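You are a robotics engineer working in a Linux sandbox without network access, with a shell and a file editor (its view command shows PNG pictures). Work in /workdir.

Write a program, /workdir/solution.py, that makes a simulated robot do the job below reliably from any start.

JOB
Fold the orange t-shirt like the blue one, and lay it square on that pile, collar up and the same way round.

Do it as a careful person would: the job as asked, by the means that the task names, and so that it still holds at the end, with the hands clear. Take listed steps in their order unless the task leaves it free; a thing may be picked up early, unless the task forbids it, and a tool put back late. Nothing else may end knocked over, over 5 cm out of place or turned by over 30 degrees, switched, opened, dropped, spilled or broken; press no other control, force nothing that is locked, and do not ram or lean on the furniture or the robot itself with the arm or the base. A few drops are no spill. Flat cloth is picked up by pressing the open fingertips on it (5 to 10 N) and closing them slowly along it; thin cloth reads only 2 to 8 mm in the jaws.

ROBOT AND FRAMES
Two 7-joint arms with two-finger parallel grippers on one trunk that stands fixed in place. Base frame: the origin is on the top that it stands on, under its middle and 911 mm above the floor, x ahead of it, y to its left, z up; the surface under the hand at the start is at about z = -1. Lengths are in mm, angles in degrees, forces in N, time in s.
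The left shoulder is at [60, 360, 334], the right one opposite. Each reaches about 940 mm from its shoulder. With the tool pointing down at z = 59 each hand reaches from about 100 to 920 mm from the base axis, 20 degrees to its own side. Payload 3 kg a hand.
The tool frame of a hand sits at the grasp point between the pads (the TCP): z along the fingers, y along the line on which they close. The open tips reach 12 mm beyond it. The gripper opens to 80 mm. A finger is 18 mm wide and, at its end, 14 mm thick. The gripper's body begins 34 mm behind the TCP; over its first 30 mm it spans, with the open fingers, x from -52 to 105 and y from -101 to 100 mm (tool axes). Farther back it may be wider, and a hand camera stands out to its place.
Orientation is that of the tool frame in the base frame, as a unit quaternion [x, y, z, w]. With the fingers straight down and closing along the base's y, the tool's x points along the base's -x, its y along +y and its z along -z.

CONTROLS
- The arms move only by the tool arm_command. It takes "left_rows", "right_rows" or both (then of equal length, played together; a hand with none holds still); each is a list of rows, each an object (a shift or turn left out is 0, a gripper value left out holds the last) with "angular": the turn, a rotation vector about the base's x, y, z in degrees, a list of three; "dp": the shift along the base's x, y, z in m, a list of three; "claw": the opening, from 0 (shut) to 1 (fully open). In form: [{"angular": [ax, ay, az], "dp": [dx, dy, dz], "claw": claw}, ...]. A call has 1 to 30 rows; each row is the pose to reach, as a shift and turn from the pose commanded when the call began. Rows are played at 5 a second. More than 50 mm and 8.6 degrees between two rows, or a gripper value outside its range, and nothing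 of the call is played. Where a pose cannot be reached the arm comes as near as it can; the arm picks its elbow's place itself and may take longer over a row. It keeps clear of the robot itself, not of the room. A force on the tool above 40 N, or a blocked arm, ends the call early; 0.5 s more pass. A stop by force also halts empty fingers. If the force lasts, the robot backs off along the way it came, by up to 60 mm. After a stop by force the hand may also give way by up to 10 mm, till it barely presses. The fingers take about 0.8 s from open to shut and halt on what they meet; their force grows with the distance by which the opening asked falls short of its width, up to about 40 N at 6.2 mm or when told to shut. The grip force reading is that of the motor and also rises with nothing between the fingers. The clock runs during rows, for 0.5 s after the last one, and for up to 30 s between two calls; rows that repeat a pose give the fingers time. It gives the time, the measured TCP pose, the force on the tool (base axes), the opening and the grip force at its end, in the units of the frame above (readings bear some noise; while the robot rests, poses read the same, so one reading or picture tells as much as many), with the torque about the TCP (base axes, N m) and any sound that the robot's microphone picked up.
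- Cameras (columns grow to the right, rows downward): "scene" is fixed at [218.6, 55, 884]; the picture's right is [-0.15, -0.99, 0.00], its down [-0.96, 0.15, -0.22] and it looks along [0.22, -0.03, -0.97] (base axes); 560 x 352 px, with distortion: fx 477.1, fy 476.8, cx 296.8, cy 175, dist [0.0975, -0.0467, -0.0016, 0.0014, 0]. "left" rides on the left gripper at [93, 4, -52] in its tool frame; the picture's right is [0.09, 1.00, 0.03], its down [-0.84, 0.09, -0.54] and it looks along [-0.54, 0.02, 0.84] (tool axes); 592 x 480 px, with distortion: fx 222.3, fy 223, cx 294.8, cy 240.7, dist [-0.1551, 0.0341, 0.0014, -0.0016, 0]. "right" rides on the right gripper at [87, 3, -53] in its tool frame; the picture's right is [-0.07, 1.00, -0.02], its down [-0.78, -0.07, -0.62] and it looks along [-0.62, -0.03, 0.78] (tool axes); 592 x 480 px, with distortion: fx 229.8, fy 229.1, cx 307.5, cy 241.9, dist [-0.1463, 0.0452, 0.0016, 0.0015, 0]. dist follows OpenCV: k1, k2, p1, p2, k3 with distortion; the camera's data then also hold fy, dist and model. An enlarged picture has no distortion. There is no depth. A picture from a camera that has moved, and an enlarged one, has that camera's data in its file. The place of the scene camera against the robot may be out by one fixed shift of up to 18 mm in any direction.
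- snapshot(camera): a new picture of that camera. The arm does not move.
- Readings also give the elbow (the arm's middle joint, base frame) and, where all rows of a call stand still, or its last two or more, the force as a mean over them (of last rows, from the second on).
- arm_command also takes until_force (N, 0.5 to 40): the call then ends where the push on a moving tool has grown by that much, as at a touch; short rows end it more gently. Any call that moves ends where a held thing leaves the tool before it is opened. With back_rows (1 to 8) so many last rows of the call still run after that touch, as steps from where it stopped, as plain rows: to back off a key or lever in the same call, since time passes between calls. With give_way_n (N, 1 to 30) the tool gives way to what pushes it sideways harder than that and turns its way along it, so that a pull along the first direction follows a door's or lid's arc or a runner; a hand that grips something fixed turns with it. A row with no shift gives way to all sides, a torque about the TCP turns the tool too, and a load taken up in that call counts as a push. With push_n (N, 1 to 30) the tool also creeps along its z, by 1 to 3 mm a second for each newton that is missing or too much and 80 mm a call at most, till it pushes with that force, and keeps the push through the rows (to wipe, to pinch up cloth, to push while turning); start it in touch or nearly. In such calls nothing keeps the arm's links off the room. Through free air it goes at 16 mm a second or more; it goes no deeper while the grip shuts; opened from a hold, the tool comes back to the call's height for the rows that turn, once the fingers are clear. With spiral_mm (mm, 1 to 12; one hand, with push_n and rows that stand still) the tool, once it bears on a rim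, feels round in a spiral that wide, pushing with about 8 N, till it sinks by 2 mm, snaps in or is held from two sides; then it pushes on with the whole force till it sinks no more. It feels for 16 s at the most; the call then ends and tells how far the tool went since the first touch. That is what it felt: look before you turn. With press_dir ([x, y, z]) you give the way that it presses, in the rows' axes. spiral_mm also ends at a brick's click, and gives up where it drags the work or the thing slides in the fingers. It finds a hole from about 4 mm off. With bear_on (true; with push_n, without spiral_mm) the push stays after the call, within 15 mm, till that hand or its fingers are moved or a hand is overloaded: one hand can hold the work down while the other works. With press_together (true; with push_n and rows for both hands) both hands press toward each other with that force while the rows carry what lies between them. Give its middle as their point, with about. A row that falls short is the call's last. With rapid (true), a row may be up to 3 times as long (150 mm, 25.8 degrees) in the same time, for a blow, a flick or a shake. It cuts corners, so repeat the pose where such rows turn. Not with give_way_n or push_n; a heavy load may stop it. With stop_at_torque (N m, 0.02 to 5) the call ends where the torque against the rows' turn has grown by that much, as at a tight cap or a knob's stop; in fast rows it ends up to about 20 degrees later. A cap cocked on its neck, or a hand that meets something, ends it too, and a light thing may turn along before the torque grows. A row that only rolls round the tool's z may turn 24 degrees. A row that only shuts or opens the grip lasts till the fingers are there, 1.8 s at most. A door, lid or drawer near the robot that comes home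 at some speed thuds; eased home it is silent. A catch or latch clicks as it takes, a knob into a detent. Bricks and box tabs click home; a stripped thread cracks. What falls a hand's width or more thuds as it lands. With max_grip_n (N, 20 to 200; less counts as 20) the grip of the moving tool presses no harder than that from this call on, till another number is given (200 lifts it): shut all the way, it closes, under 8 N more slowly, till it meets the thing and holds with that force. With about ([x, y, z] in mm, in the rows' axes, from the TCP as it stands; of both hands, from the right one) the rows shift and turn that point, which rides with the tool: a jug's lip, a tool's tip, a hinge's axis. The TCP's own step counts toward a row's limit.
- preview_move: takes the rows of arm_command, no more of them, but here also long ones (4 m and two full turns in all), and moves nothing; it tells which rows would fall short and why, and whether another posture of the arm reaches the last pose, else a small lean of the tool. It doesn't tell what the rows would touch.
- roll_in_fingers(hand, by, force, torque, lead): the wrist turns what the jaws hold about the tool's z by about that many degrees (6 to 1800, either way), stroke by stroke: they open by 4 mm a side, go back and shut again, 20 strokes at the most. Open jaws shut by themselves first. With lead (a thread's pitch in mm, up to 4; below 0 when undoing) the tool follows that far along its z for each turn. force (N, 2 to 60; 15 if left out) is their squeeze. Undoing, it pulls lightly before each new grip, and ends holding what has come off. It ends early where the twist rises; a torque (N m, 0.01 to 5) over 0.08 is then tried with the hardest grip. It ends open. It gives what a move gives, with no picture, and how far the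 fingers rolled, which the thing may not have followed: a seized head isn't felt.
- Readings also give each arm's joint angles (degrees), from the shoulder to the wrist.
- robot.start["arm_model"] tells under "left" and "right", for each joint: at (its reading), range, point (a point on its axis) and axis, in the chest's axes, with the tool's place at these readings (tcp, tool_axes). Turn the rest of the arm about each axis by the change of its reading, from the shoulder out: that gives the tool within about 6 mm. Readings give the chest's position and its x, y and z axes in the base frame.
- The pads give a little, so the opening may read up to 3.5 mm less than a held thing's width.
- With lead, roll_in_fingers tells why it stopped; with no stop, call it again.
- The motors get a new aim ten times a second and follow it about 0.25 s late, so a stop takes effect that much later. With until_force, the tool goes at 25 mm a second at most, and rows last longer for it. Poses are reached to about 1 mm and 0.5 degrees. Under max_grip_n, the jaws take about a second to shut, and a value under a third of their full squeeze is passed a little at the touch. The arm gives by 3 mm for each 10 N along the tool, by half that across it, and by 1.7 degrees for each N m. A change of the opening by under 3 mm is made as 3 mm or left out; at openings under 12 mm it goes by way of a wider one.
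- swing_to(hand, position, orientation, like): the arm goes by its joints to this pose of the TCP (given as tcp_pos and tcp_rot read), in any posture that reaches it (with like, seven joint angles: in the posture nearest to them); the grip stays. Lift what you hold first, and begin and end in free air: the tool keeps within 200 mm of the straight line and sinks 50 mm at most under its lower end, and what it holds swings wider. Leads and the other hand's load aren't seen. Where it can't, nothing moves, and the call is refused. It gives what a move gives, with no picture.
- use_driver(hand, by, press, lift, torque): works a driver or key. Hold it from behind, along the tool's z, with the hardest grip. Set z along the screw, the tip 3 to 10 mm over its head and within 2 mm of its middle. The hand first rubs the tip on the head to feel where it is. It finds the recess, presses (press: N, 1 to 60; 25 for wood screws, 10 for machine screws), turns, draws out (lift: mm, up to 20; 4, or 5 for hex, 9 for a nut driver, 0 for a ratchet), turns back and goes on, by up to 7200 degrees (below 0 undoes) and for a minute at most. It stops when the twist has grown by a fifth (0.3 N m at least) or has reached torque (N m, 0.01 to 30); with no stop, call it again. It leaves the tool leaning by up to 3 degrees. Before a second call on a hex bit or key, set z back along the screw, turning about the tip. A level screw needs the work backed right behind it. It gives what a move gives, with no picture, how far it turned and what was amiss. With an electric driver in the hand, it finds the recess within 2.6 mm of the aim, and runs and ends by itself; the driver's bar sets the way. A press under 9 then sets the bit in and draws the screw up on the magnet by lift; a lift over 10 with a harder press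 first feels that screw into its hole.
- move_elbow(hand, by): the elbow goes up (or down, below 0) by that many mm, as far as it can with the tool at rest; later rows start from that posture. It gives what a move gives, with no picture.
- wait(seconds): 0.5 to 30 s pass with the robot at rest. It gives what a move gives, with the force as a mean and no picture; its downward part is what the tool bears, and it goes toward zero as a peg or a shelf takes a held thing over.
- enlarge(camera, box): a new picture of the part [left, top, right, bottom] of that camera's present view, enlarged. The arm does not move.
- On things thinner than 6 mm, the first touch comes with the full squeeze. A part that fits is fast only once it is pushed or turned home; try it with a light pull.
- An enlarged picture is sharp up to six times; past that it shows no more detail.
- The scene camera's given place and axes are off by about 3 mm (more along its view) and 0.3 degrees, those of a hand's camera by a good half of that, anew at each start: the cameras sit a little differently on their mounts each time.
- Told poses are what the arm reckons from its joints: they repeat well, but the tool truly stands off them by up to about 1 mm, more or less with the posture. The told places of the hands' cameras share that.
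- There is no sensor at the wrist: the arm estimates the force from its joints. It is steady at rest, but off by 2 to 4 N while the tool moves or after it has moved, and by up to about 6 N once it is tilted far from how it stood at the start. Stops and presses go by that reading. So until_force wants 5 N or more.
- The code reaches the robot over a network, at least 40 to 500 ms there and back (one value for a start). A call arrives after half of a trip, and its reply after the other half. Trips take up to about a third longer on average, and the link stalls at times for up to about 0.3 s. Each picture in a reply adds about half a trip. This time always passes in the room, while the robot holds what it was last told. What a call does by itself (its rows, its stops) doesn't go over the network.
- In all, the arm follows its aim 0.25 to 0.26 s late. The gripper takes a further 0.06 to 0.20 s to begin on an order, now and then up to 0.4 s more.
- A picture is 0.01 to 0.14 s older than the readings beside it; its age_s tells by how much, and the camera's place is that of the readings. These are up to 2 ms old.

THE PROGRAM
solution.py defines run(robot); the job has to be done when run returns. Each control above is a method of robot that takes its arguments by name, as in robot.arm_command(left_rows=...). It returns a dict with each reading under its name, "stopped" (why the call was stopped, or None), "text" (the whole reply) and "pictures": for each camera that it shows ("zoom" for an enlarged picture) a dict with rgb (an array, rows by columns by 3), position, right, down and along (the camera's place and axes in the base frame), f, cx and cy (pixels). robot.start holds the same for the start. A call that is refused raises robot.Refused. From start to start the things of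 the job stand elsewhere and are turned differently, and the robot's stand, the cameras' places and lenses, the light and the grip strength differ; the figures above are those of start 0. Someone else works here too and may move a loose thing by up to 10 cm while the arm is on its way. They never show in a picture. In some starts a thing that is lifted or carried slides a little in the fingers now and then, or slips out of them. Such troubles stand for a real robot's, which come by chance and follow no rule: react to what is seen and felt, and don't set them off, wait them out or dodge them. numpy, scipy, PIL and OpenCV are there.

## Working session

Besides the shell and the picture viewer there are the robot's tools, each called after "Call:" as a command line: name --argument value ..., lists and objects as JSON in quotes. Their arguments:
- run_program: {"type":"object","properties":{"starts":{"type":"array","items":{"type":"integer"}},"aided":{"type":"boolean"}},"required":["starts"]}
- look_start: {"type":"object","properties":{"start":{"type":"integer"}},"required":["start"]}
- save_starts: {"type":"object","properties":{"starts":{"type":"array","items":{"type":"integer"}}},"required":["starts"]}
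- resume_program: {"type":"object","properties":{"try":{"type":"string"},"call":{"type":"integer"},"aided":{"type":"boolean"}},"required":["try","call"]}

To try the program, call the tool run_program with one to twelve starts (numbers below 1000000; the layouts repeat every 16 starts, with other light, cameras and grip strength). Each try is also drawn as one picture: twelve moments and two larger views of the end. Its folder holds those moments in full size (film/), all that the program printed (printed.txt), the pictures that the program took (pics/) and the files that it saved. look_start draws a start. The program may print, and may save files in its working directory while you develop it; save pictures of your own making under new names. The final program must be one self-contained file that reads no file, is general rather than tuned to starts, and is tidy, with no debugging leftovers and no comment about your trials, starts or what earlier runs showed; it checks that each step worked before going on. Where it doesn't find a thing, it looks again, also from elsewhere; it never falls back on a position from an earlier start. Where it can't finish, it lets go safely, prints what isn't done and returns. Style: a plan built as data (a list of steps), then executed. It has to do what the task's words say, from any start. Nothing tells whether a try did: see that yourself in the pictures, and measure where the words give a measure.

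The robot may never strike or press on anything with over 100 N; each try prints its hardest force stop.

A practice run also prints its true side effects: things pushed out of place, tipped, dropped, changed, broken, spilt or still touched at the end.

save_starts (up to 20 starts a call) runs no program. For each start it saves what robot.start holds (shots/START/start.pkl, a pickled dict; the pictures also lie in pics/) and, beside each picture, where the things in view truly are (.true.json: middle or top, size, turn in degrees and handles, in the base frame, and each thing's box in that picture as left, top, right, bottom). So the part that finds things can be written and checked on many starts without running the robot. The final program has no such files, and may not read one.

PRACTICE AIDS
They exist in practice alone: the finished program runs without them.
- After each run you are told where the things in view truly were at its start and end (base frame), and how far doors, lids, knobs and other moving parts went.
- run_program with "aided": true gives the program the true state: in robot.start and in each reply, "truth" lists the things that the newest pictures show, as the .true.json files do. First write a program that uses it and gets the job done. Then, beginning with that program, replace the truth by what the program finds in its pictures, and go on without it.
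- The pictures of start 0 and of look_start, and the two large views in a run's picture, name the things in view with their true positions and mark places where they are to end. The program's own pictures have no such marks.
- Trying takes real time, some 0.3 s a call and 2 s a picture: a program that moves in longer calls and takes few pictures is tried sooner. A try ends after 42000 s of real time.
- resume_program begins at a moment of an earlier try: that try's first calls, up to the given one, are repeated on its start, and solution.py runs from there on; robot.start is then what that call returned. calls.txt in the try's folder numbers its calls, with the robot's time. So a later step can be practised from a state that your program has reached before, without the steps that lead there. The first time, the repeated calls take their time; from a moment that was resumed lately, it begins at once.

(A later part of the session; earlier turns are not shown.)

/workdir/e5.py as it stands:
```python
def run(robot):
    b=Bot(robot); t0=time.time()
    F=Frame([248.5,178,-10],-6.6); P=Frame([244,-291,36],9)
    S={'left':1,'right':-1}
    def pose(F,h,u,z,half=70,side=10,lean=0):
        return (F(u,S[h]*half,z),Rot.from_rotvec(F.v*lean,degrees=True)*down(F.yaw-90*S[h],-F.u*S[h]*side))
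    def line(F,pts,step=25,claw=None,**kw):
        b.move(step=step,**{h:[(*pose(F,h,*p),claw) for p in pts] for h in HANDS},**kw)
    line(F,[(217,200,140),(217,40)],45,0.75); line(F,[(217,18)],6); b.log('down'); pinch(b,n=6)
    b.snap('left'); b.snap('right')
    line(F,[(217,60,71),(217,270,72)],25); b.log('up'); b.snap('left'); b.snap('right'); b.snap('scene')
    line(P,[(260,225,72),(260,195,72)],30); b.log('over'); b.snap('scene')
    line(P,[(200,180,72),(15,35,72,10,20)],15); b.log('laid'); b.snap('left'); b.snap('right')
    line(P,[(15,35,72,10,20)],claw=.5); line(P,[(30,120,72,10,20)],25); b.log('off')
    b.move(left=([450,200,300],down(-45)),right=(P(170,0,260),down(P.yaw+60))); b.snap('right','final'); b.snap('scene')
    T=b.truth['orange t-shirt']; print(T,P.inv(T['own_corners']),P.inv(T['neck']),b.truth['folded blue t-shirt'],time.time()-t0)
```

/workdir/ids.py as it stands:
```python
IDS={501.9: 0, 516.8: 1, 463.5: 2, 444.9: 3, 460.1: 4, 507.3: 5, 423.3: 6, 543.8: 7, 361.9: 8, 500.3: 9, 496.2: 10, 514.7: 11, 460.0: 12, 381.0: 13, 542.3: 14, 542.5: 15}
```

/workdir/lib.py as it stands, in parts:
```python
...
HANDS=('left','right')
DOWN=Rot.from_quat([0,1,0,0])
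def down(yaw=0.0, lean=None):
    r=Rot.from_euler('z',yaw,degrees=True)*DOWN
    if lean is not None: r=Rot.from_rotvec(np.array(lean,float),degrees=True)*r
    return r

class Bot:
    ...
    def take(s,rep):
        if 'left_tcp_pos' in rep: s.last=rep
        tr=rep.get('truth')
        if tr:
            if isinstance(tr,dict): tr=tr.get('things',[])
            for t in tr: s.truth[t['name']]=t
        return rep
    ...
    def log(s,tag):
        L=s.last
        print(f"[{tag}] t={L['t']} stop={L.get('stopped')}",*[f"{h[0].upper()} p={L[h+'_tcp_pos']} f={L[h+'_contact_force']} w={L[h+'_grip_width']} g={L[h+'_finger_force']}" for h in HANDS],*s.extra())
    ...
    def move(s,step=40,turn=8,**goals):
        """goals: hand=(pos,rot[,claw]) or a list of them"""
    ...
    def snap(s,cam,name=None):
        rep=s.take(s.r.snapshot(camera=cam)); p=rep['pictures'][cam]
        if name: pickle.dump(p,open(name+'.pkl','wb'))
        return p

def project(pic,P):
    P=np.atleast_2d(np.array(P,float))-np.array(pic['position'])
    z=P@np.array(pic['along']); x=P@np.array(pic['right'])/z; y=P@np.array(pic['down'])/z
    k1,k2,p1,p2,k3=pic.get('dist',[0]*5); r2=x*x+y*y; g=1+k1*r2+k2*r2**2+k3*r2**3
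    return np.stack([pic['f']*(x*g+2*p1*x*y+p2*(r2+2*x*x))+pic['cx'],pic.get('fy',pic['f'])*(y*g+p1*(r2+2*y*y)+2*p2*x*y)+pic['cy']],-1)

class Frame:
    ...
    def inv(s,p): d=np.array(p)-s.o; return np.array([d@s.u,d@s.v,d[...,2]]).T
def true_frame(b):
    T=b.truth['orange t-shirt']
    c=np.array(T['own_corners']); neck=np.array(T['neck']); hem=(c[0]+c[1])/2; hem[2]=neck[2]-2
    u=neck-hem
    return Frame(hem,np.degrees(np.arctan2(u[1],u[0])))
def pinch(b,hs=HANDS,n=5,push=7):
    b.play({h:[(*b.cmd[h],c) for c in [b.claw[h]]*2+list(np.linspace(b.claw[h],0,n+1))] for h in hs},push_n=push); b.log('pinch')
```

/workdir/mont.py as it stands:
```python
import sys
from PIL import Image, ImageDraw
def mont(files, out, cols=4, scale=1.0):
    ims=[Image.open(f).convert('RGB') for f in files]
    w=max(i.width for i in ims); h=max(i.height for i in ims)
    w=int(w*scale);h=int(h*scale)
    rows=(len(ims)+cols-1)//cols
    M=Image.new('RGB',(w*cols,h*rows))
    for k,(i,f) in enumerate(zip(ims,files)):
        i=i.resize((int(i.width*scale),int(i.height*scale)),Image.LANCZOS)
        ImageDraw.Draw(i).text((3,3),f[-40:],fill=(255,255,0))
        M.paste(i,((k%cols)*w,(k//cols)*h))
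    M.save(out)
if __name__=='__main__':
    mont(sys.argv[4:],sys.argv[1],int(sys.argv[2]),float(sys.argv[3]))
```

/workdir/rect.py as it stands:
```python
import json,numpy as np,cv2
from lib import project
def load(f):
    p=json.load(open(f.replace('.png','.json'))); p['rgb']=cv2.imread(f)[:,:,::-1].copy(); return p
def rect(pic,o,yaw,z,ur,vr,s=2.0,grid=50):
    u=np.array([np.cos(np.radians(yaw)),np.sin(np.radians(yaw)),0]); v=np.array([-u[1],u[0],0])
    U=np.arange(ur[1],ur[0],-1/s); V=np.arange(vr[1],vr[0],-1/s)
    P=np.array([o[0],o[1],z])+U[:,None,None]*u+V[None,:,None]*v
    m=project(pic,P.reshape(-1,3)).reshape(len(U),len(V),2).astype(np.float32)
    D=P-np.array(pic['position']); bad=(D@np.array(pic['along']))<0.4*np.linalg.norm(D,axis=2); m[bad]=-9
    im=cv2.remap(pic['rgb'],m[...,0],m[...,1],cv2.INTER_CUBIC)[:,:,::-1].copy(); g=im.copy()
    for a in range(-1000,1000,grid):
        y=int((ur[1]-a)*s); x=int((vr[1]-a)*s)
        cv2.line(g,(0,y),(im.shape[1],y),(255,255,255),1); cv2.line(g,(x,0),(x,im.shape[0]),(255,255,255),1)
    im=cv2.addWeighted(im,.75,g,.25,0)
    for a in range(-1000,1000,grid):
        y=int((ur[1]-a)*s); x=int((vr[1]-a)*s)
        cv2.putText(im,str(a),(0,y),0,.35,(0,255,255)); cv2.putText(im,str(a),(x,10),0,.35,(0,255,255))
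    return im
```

View /workdir/m1.png

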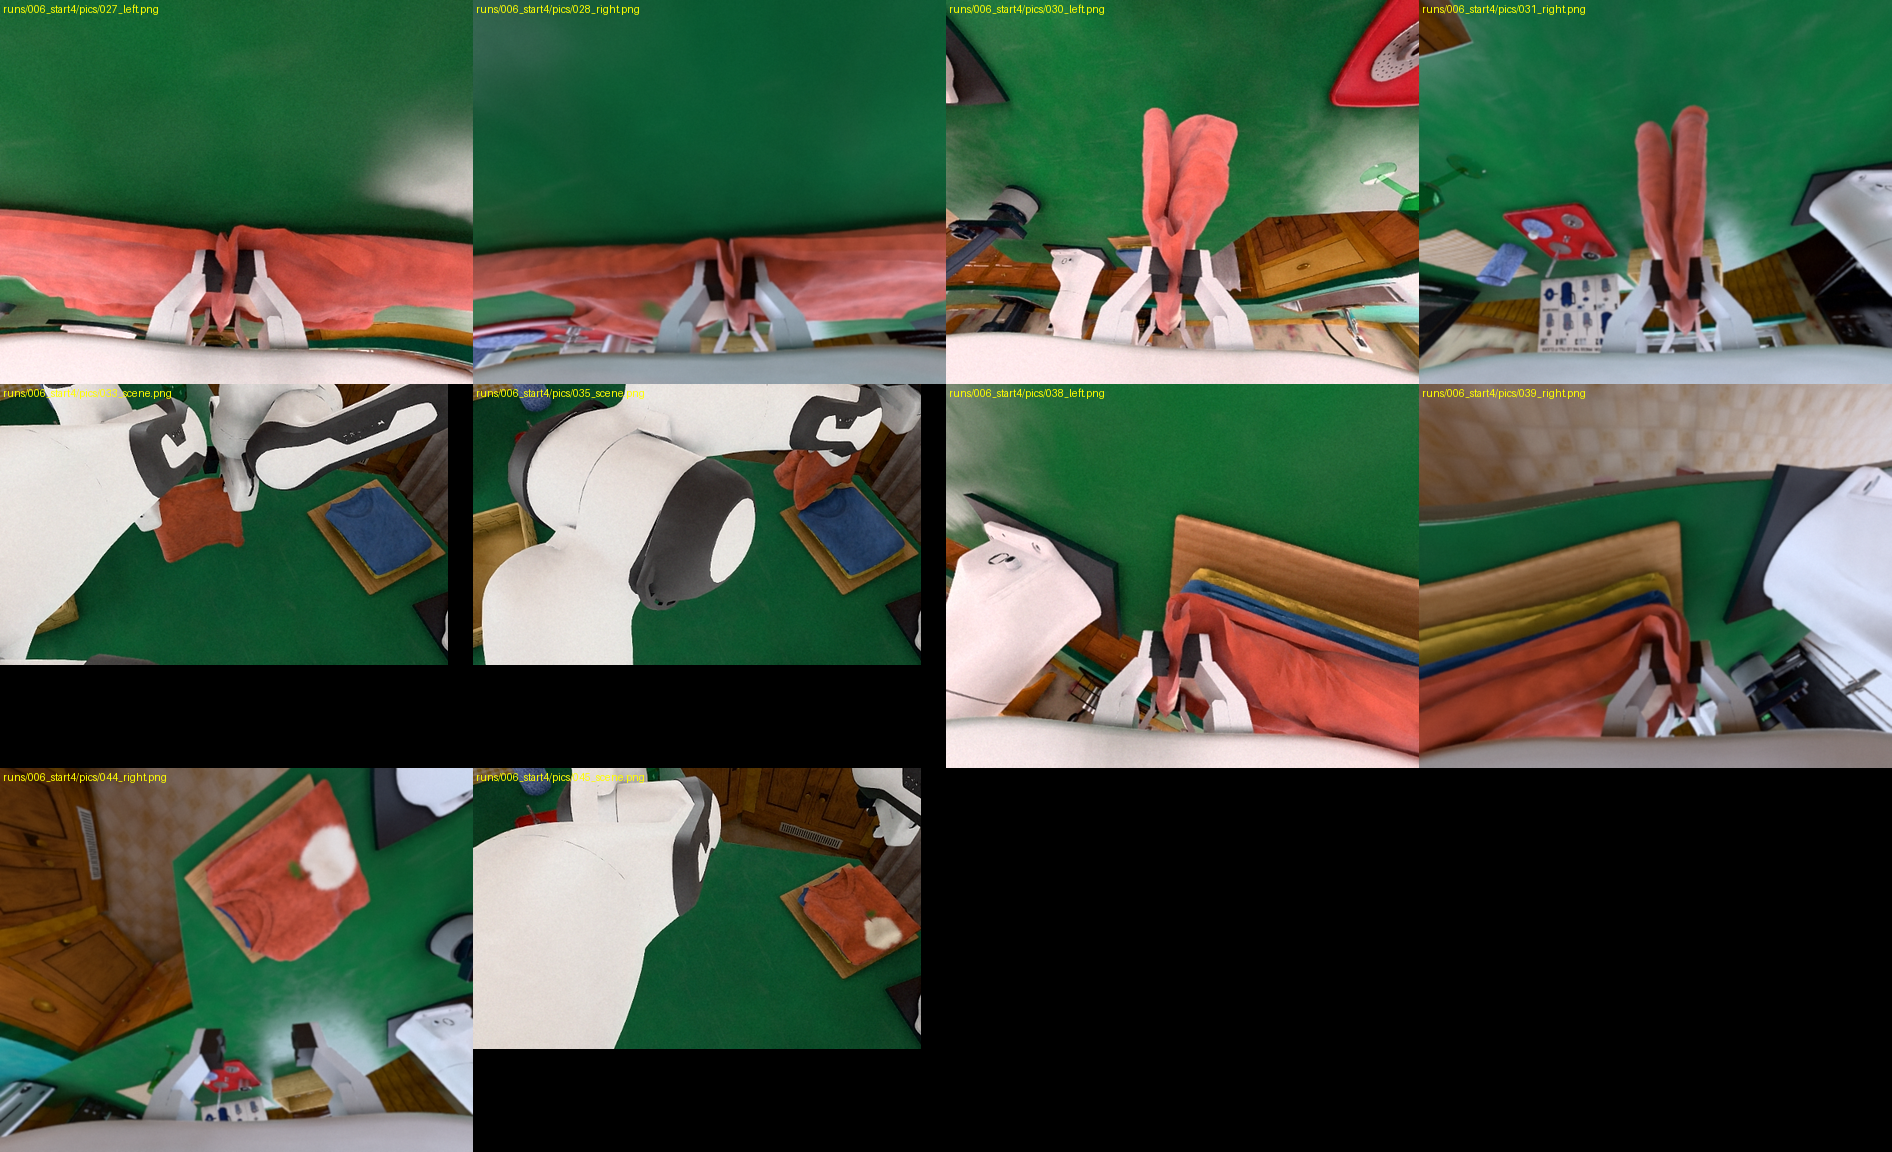

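View /workdir/runs/006_start4/film.png

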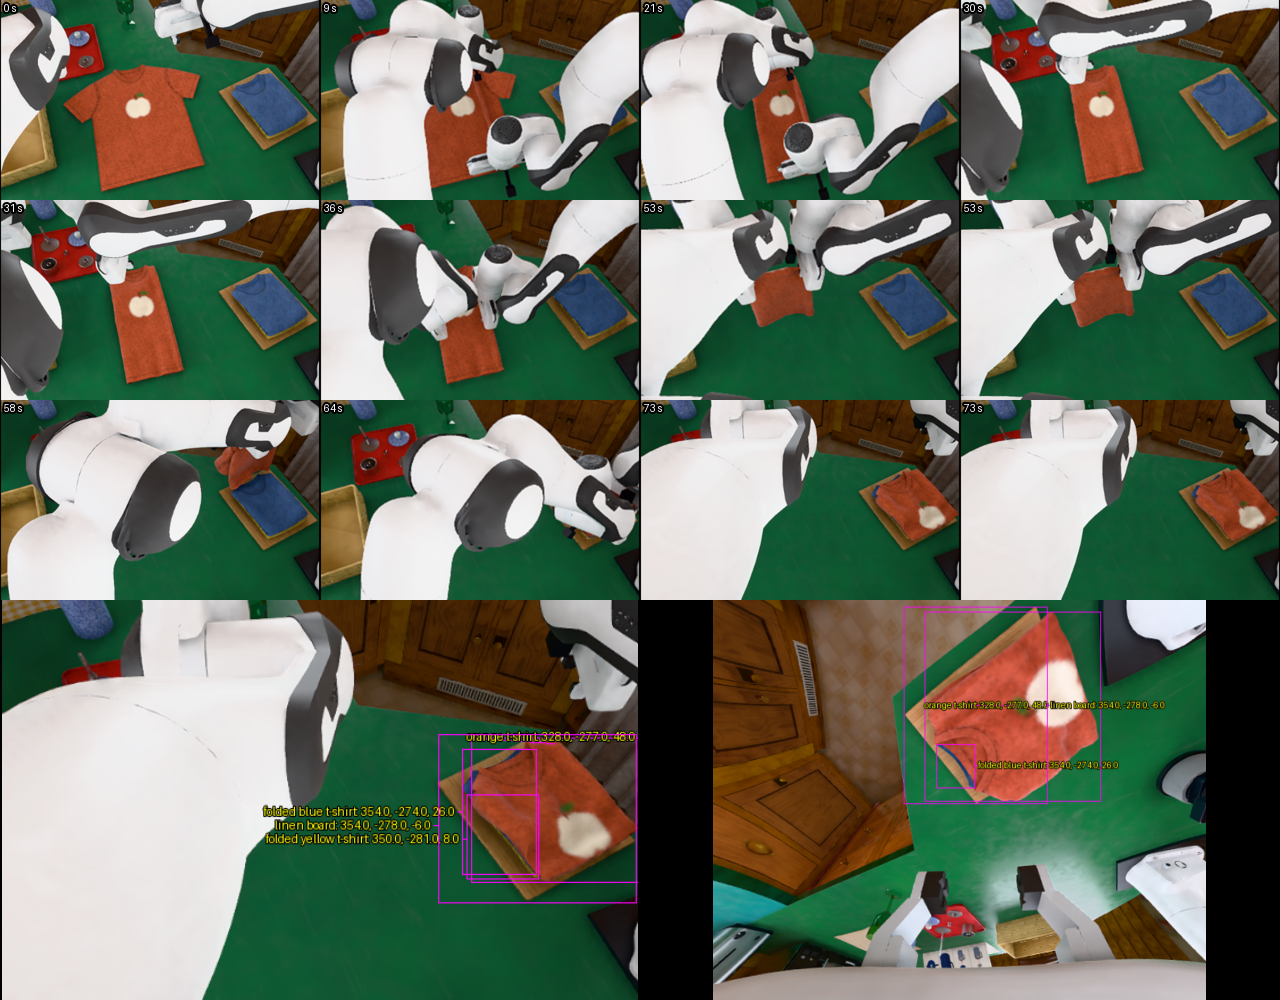

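```bash
cd /workdir; ls runs/006_start4/film; python3 - <<'E'
from rect import *
p=load('runs/006_start4/pics/044_right.png')
a=rect(p,(244,-291),9,52,(-50,250),(-140,140),2.5)
p=load('runs/004_start4/pics/018_right.png')
b=rect(p,(248.5,182.5),-5.87,2,(-20,480),(-130,130),1.5)
c=cv2.imread('runs/006_start4/pics/035_scene.png')[40:165,350:450]; c=cv2.resize(c,None,fx=6,fy=6,interpolation=cv2.INTER_CUBIC)
h=min(len(a),len(b)); cv2.imwrite('m1.png',np.hstack([a[:h],b[:h],c[:h]]))
E
```

```text
00_0s.png
01_9s.png
02_21s.png
03_30s.png
04_31s.png
05_36s.png
06_53s.png
07_53s.png
08_58s.png
09_64s.png
10_73s.png
11_73s.png
```

View /workdir/m1.png

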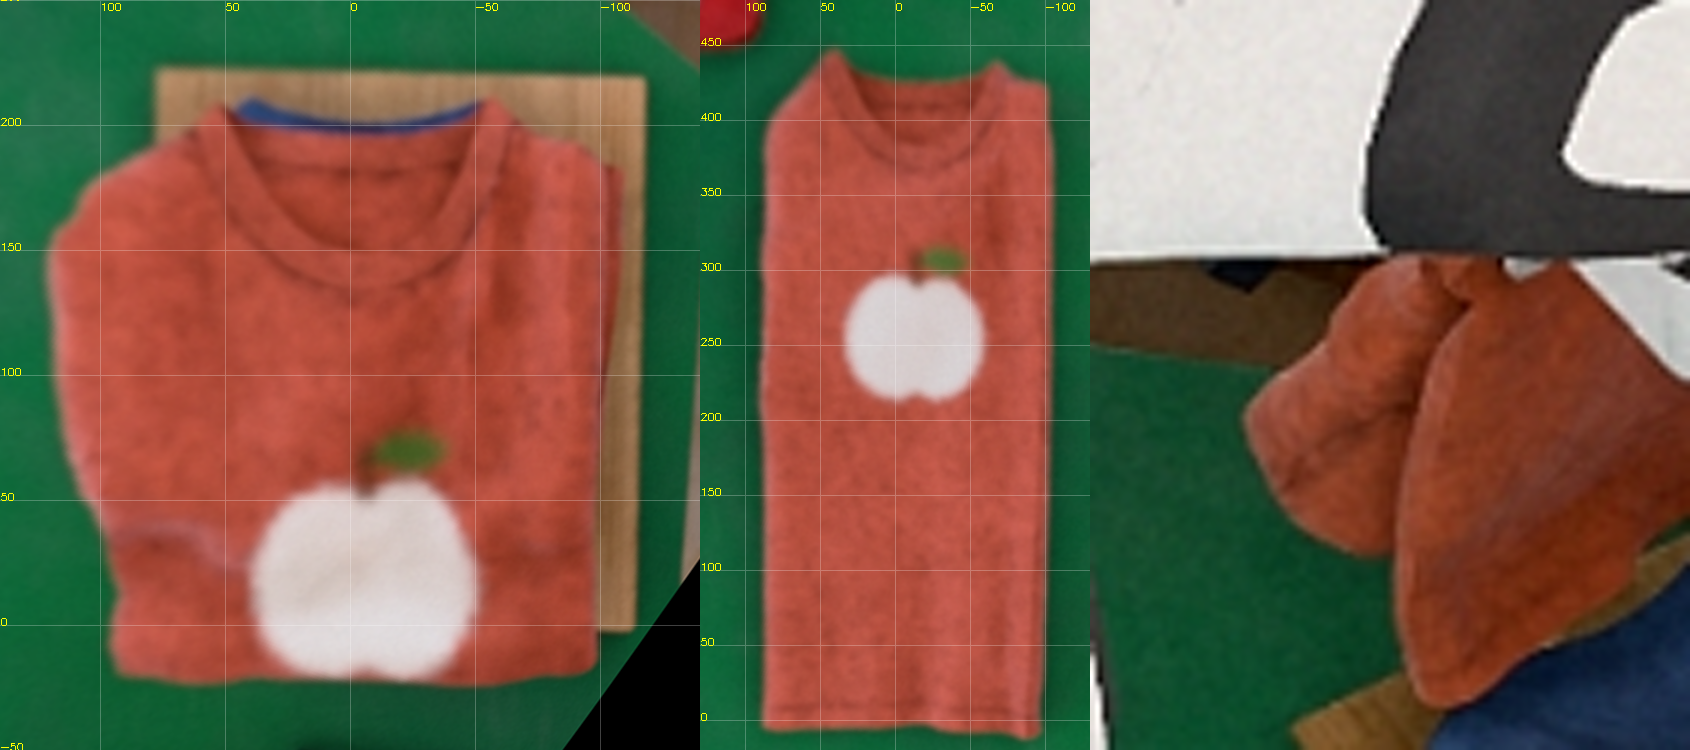

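Call:
save_starts --starts '[16,32,48,20,36,52,68,84,100,18,29,30,31,23,24,17]'

```text
shots/16: start.pkl, pics/000_scene.true.json, pics/000_right.true.json, pics/000_left.true.json
shots/32: start.pkl, pics/000_scene.true.json, pics/000_right.true.json, pics/000_left.true.json
shots/48: start.pkl, pics/000_scene.true.json, pics/000_right.true.json, pics/000_left.true.json
shots/20: start.pkl, pics/000_scene.true.json, pics/000_right.true.json, pics/000_left.true.json
shots/36: start.pkl, pics/000_scene.true.json, pics/000_right.true.json, pics/000_left.true.json
shots/52: start.pkl, pics/000_scene.true.json, pics/000_right.true.json, pics/000_left.true.json
shots/68: start.pkl, pics/000_scene.true.json, pics/000_right.true.json, pics/000_left.true.json
shots/84: start.pkl, pics/000_scene.true.json, pics/000_right.true.json, pics/000_left.true.json
shots/100: start.pkl, pics/000_scene.true.json, pics/000_right.true.json, pics/000_left.true.json
shots/18: start.pkl, pics/000_scene.true.json, pics/000_right.true.json, pics/000_left.true.json
shots/29: start.pkl, pics/000_scene.true.json, pics/000_right.true.json, pics/000_left.true.json
shots/30: start.pkl, pics/000_scene.true.json, pics/000_right.true.json, pics/000_left.true.json
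shots/31: start.pkl, pics/000_scene.true.json, pics/000_right.true.json, pics/000_left.true.json
shots/23: start.pkl, pics/000_scene.true.json, pics/000_right.true.json, pics/000_left.true.json
shots/24: start.pkl, pics/000_scene.true.json, pics/000_right.true.json, pics/000_left.true.json
shots/17: start.pkl, pics/000_scene.true.json, pics/000_right.true.json, pics/000_left.true.json
```

```bash
cd /workdir; python3 mont.py m1.png 4 0.8 $(for i in 16 32 48 20 36 52 68 84 100 18 29 30 31 23 24 17; do echo shots/$i/pics/000_scene.png; done)
python3 - <<'E'
import json,pickle,os,numpy as np
ids=sorted(map(int,os.listdir('shots')),key=lambda i:(i%16,i))
d={}
for i in ids:
    s=pickle.load(open(f'shots/{i}/start.pkl','rb')); T={}
    d[tuple(map(float,s['pictures']['scene']['position']))]=i
    for c in ['scene','left','right']:
      for t in json.load(open(f'shots/{i}/pics/000_{c}.true.json'))['things']: T[t['name']]=t
    o=T['orange t-shirt']; c=np.array(o['own_corners'])
    if i%16 in (0,4,13): print(i,s['left_tcp_pos'],s['pictures']['scene']['position'],o['centre'],np.linalg.norm(c[0]-c[1]).round(),T.get('folded blue t-shirt',{}).get('centre'),T.get('linen board',{}).get('yaw'))
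open('ids.py','w').write('IDS='+repr(d)+'\n')
E
```

```text
0 [501.9, 228.1, 284.1] [218.6  55.  884. ] [419.0, 2.0, 1.0] 333.0 [309.0, -364.0, 37.0] -118.0
16 [564.8, 286.1, 235.9] [645.3 203.6 910.1] [419.0, 2.0, 1.0] 333.0 [309.0, -364.0, 37.0] None
32 [557.0, 374.9, 249.9] [200.1   1.3 923.3] [419.0, 2.0, 1.0] 333.0 [309.0, -364.0, 37.0] -118.0
48 [466.6, 263.3, 292.2] [343.2  36.3 887.6] [419.0, 2.0, 1.0] 333.0 [309.0, -364.0, 37.0] -118.0
4 [460.1, 408.5, 311.2] [ 47.3 225.8 843.1] [479.0, 159.0, -7.0] 333.0 [355.0, -274.0, 28.0] -82.0
20 [454.1, 495.0, 237.8] [250.9  46.5 862.3] [479.0, 159.0, -7.0] 333.0 [355.0, -274.0, 28.0] -82.0
36 [461.2, 456.3, 332.5] [248.6 243.8 886.5] [479.0, 159.0, -7.0] 333.0 None None
52 [495.0, 454.5, 272.7] [370.  174.  924.4] [479.0, 159.0, -7.0] 333.0 None None
68 [429.3, 499.8, 238.9] [129.3 198.6 909.2] [479.0, 159.0, -7.0] 333.0 [355.0, -274.0, 28.0] -82.0
84 [385.3, 408.1, 280.2] [100.9 264.2 836.6] [479.0, 158.0, -7.0] 333.0 [355.0, -274.0, 28.0] None
100 [509.8, 436.9, 287.6] [166.2 274.  888.3] [479.0, 159.0, -7.0] 333.0 None None
13 [381.0, 552.9, 324.3] [193.9 368.8 961.3] [487.0, 278.0, 0.0] 333.0 None None
29 [367.2, 508.0, 254.9] [398.3 191.3 919.3] [487.0, 278.0, 0.0] 333.0 [320.0, -128.0, 35.0] -78.0
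```

View /workdir/m1.png

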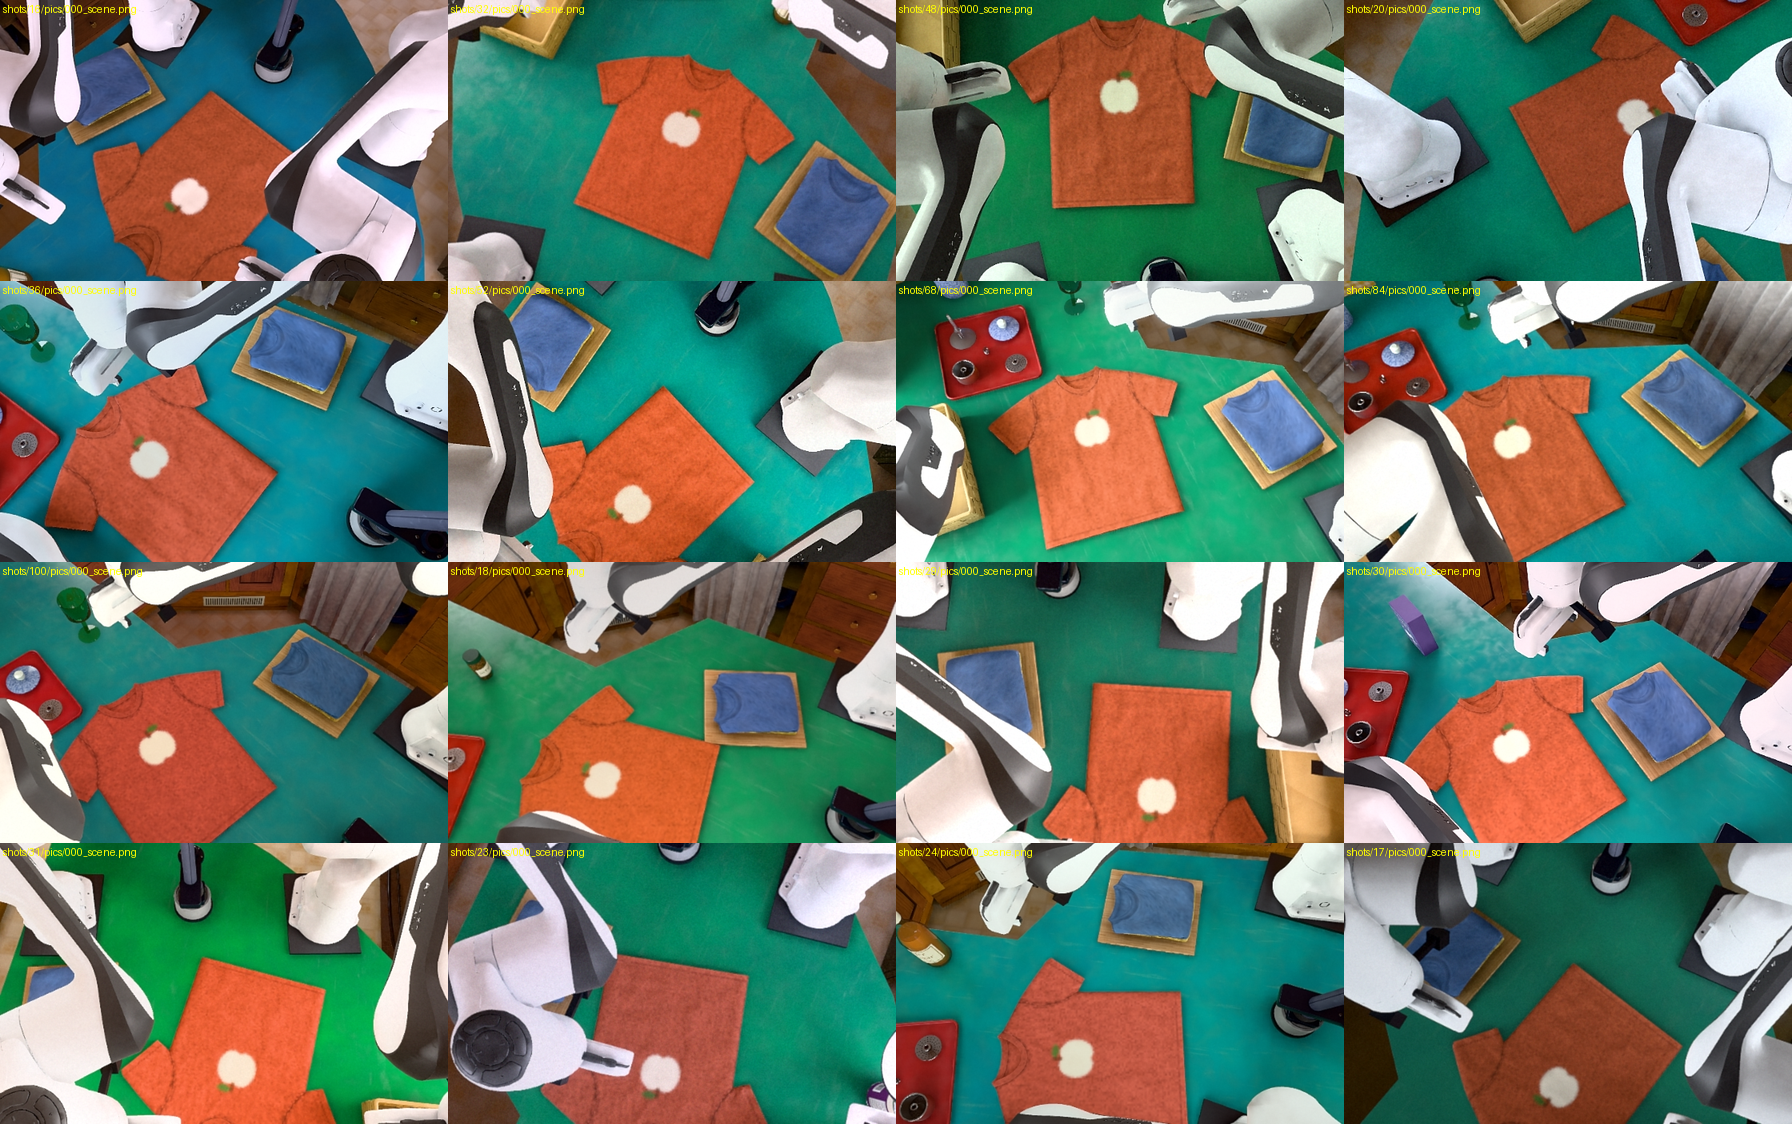

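```bash
cd /workdir; cat >> lib.py <<'E'
S={'left':1,'right':-1}
def cam_pose(c,yaw,tilt=22):
    r=Rot.from_euler('z',yaw,degrees=True)*Rot.from_euler('y',tilt,degrees=True)*DOWN
    return np.array(c,float)-r.apply([90,3,-52]),r
def zoom(b,cam,pic,pts,name=None):
    q=project(pic,pts); lo=np.maximum(q.min(0),0); hi=np.minimum(q.max(0),np.array(pic['rgb'].shape[1::-1])-1)
    return b.r.enlarge(camera=cam,box=[int(lo[0]),int(lo[1]),int(hi[0]),int(hi[1])])['pictures']['zoom']
E
cat > e6.py <<'E'
VAR={20:(62,1.0,10,8),36:(50,1.0,18,8),52:(62,.75,4,10),68:(72,1.0,0,7),84:(55,.75,10,10),100:(62,.88,4,5)}
def run(robot):
    b=Bot(robot); sid=IDS.get(tuple(map(float,robot.start['pictures']['scene']['position']))); t0=time.time()
    half,opening,side,push=VAR[sid]; print('variant',VAR[sid],time.ctime())
    F=true_frame(b); P=Frame([244,-291,36],9)
    b.move(step=45,left=cam_pose([420,200,500],0),right=cam_pose([380,-220,500],0)); b.snap('left'); b.snap('right')
    UH={'left':411,'right':13}
    def line(pts,step=25,claw=None,**kw):
        b.move(step=step,**{h:[(F(UH[h]+S[h]*st,v,z),down(F.yaw,F.u*lean),claw) for v,z,lean,st in pts] for h in HANDS},**kw)
    b.move(step=45,left=(F(411,0,200),down(F.yaw)),right=(F(13,-250,200),down(F.yaw)))
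    line([(-84,120,0,0),(-84,25,0,0)],45,0.5); line([(-84,14,0,0)],6); pinch(b)
    line([(-84,40,0,2),(-60,200,0,4),(-90,375,0,4)],35)
    line([(100,169,0,4),(70,158,0,4),(-53,28,-12,4)],22)
    line([(-53,28,-12,4)],claw=.4); line([(-60,120,0,4)],30)
    b.move(step=45,left=(F(411,100,250),down(F.yaw)),right=(F(13,-250,250),down(F.yaw)))
    b.move(step=45,left=cam_pose(F(170,0,420),F.yaw),right=cam_pose(P(60,0,330),P.yaw)); b.snap('left'); b.snap('right')
    T=b.truth['orange t-shirt']; C=F.inv(T['corners']); print('strip',C.round().tolist(),F.inv(T['own_corners']).round().tolist(),F.inv(T['neck']).round(),T['top_z'])
    vc=C[C[:,0]<100][:,1].mean(); F=Frame(F(-3,vc),F.yaw)
    def pose(F,h,u,z,half=half,lean=0):
        return (F(u,S[h]*half,z),Rot.from_rotvec(F.v*lean,degrees=True)*down(F.yaw-90*S[h],-F.u*S[h]*side))
    def line(F,pts,step=25,claw=None,**kw):
        b.move(step=step,**{h:[(*pose(F,h,*p),claw) for p in pts] for h in HANDS},**kw)
    line(F,[(217,200,140),(217,40)],45,opening); line(F,[(217,17)],6); b.log('down'); pinch(b,n=5,push=push)
    line(F,[(217,60,half+1),(217,270,half+2)],25); b.log('up'); b.snap('left'); b.snap('right')
    line(P,[(260,225,half+2),(260,195,half+2)],30)
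    line(P,[(205,180,half+2),(38,35,half+2,12)],15); b.log('laid'); b.snap('left'); b.snap('right')
    line(P,[(38,35,half+2,12)],claw=.35); line(P,[(38,120,half+2,12)],25)
    b.move(left=cam_pose(P(110,260,110),P.yaw-90,-25),right=cam_pose(P(70,0,300),P.yaw))
    box=[P(u,v,z) for u in (-25,240) for v in (-115,115) for z in (-30,40)]
    for h in HANDS: zoom(b,h,b.snap(h),box)
    T=b.truth['orange t-shirt']; print('final',P.inv(T['corners']).round().tolist(),P.inv(T['own_corners']).round().tolist(),P.inv(T['neck']).round(),T['top_z'],T['lies_open'],time.time()-t0)
E
cat lib.py ids.py e6.py > solution.py
```

```text
(no output)
```

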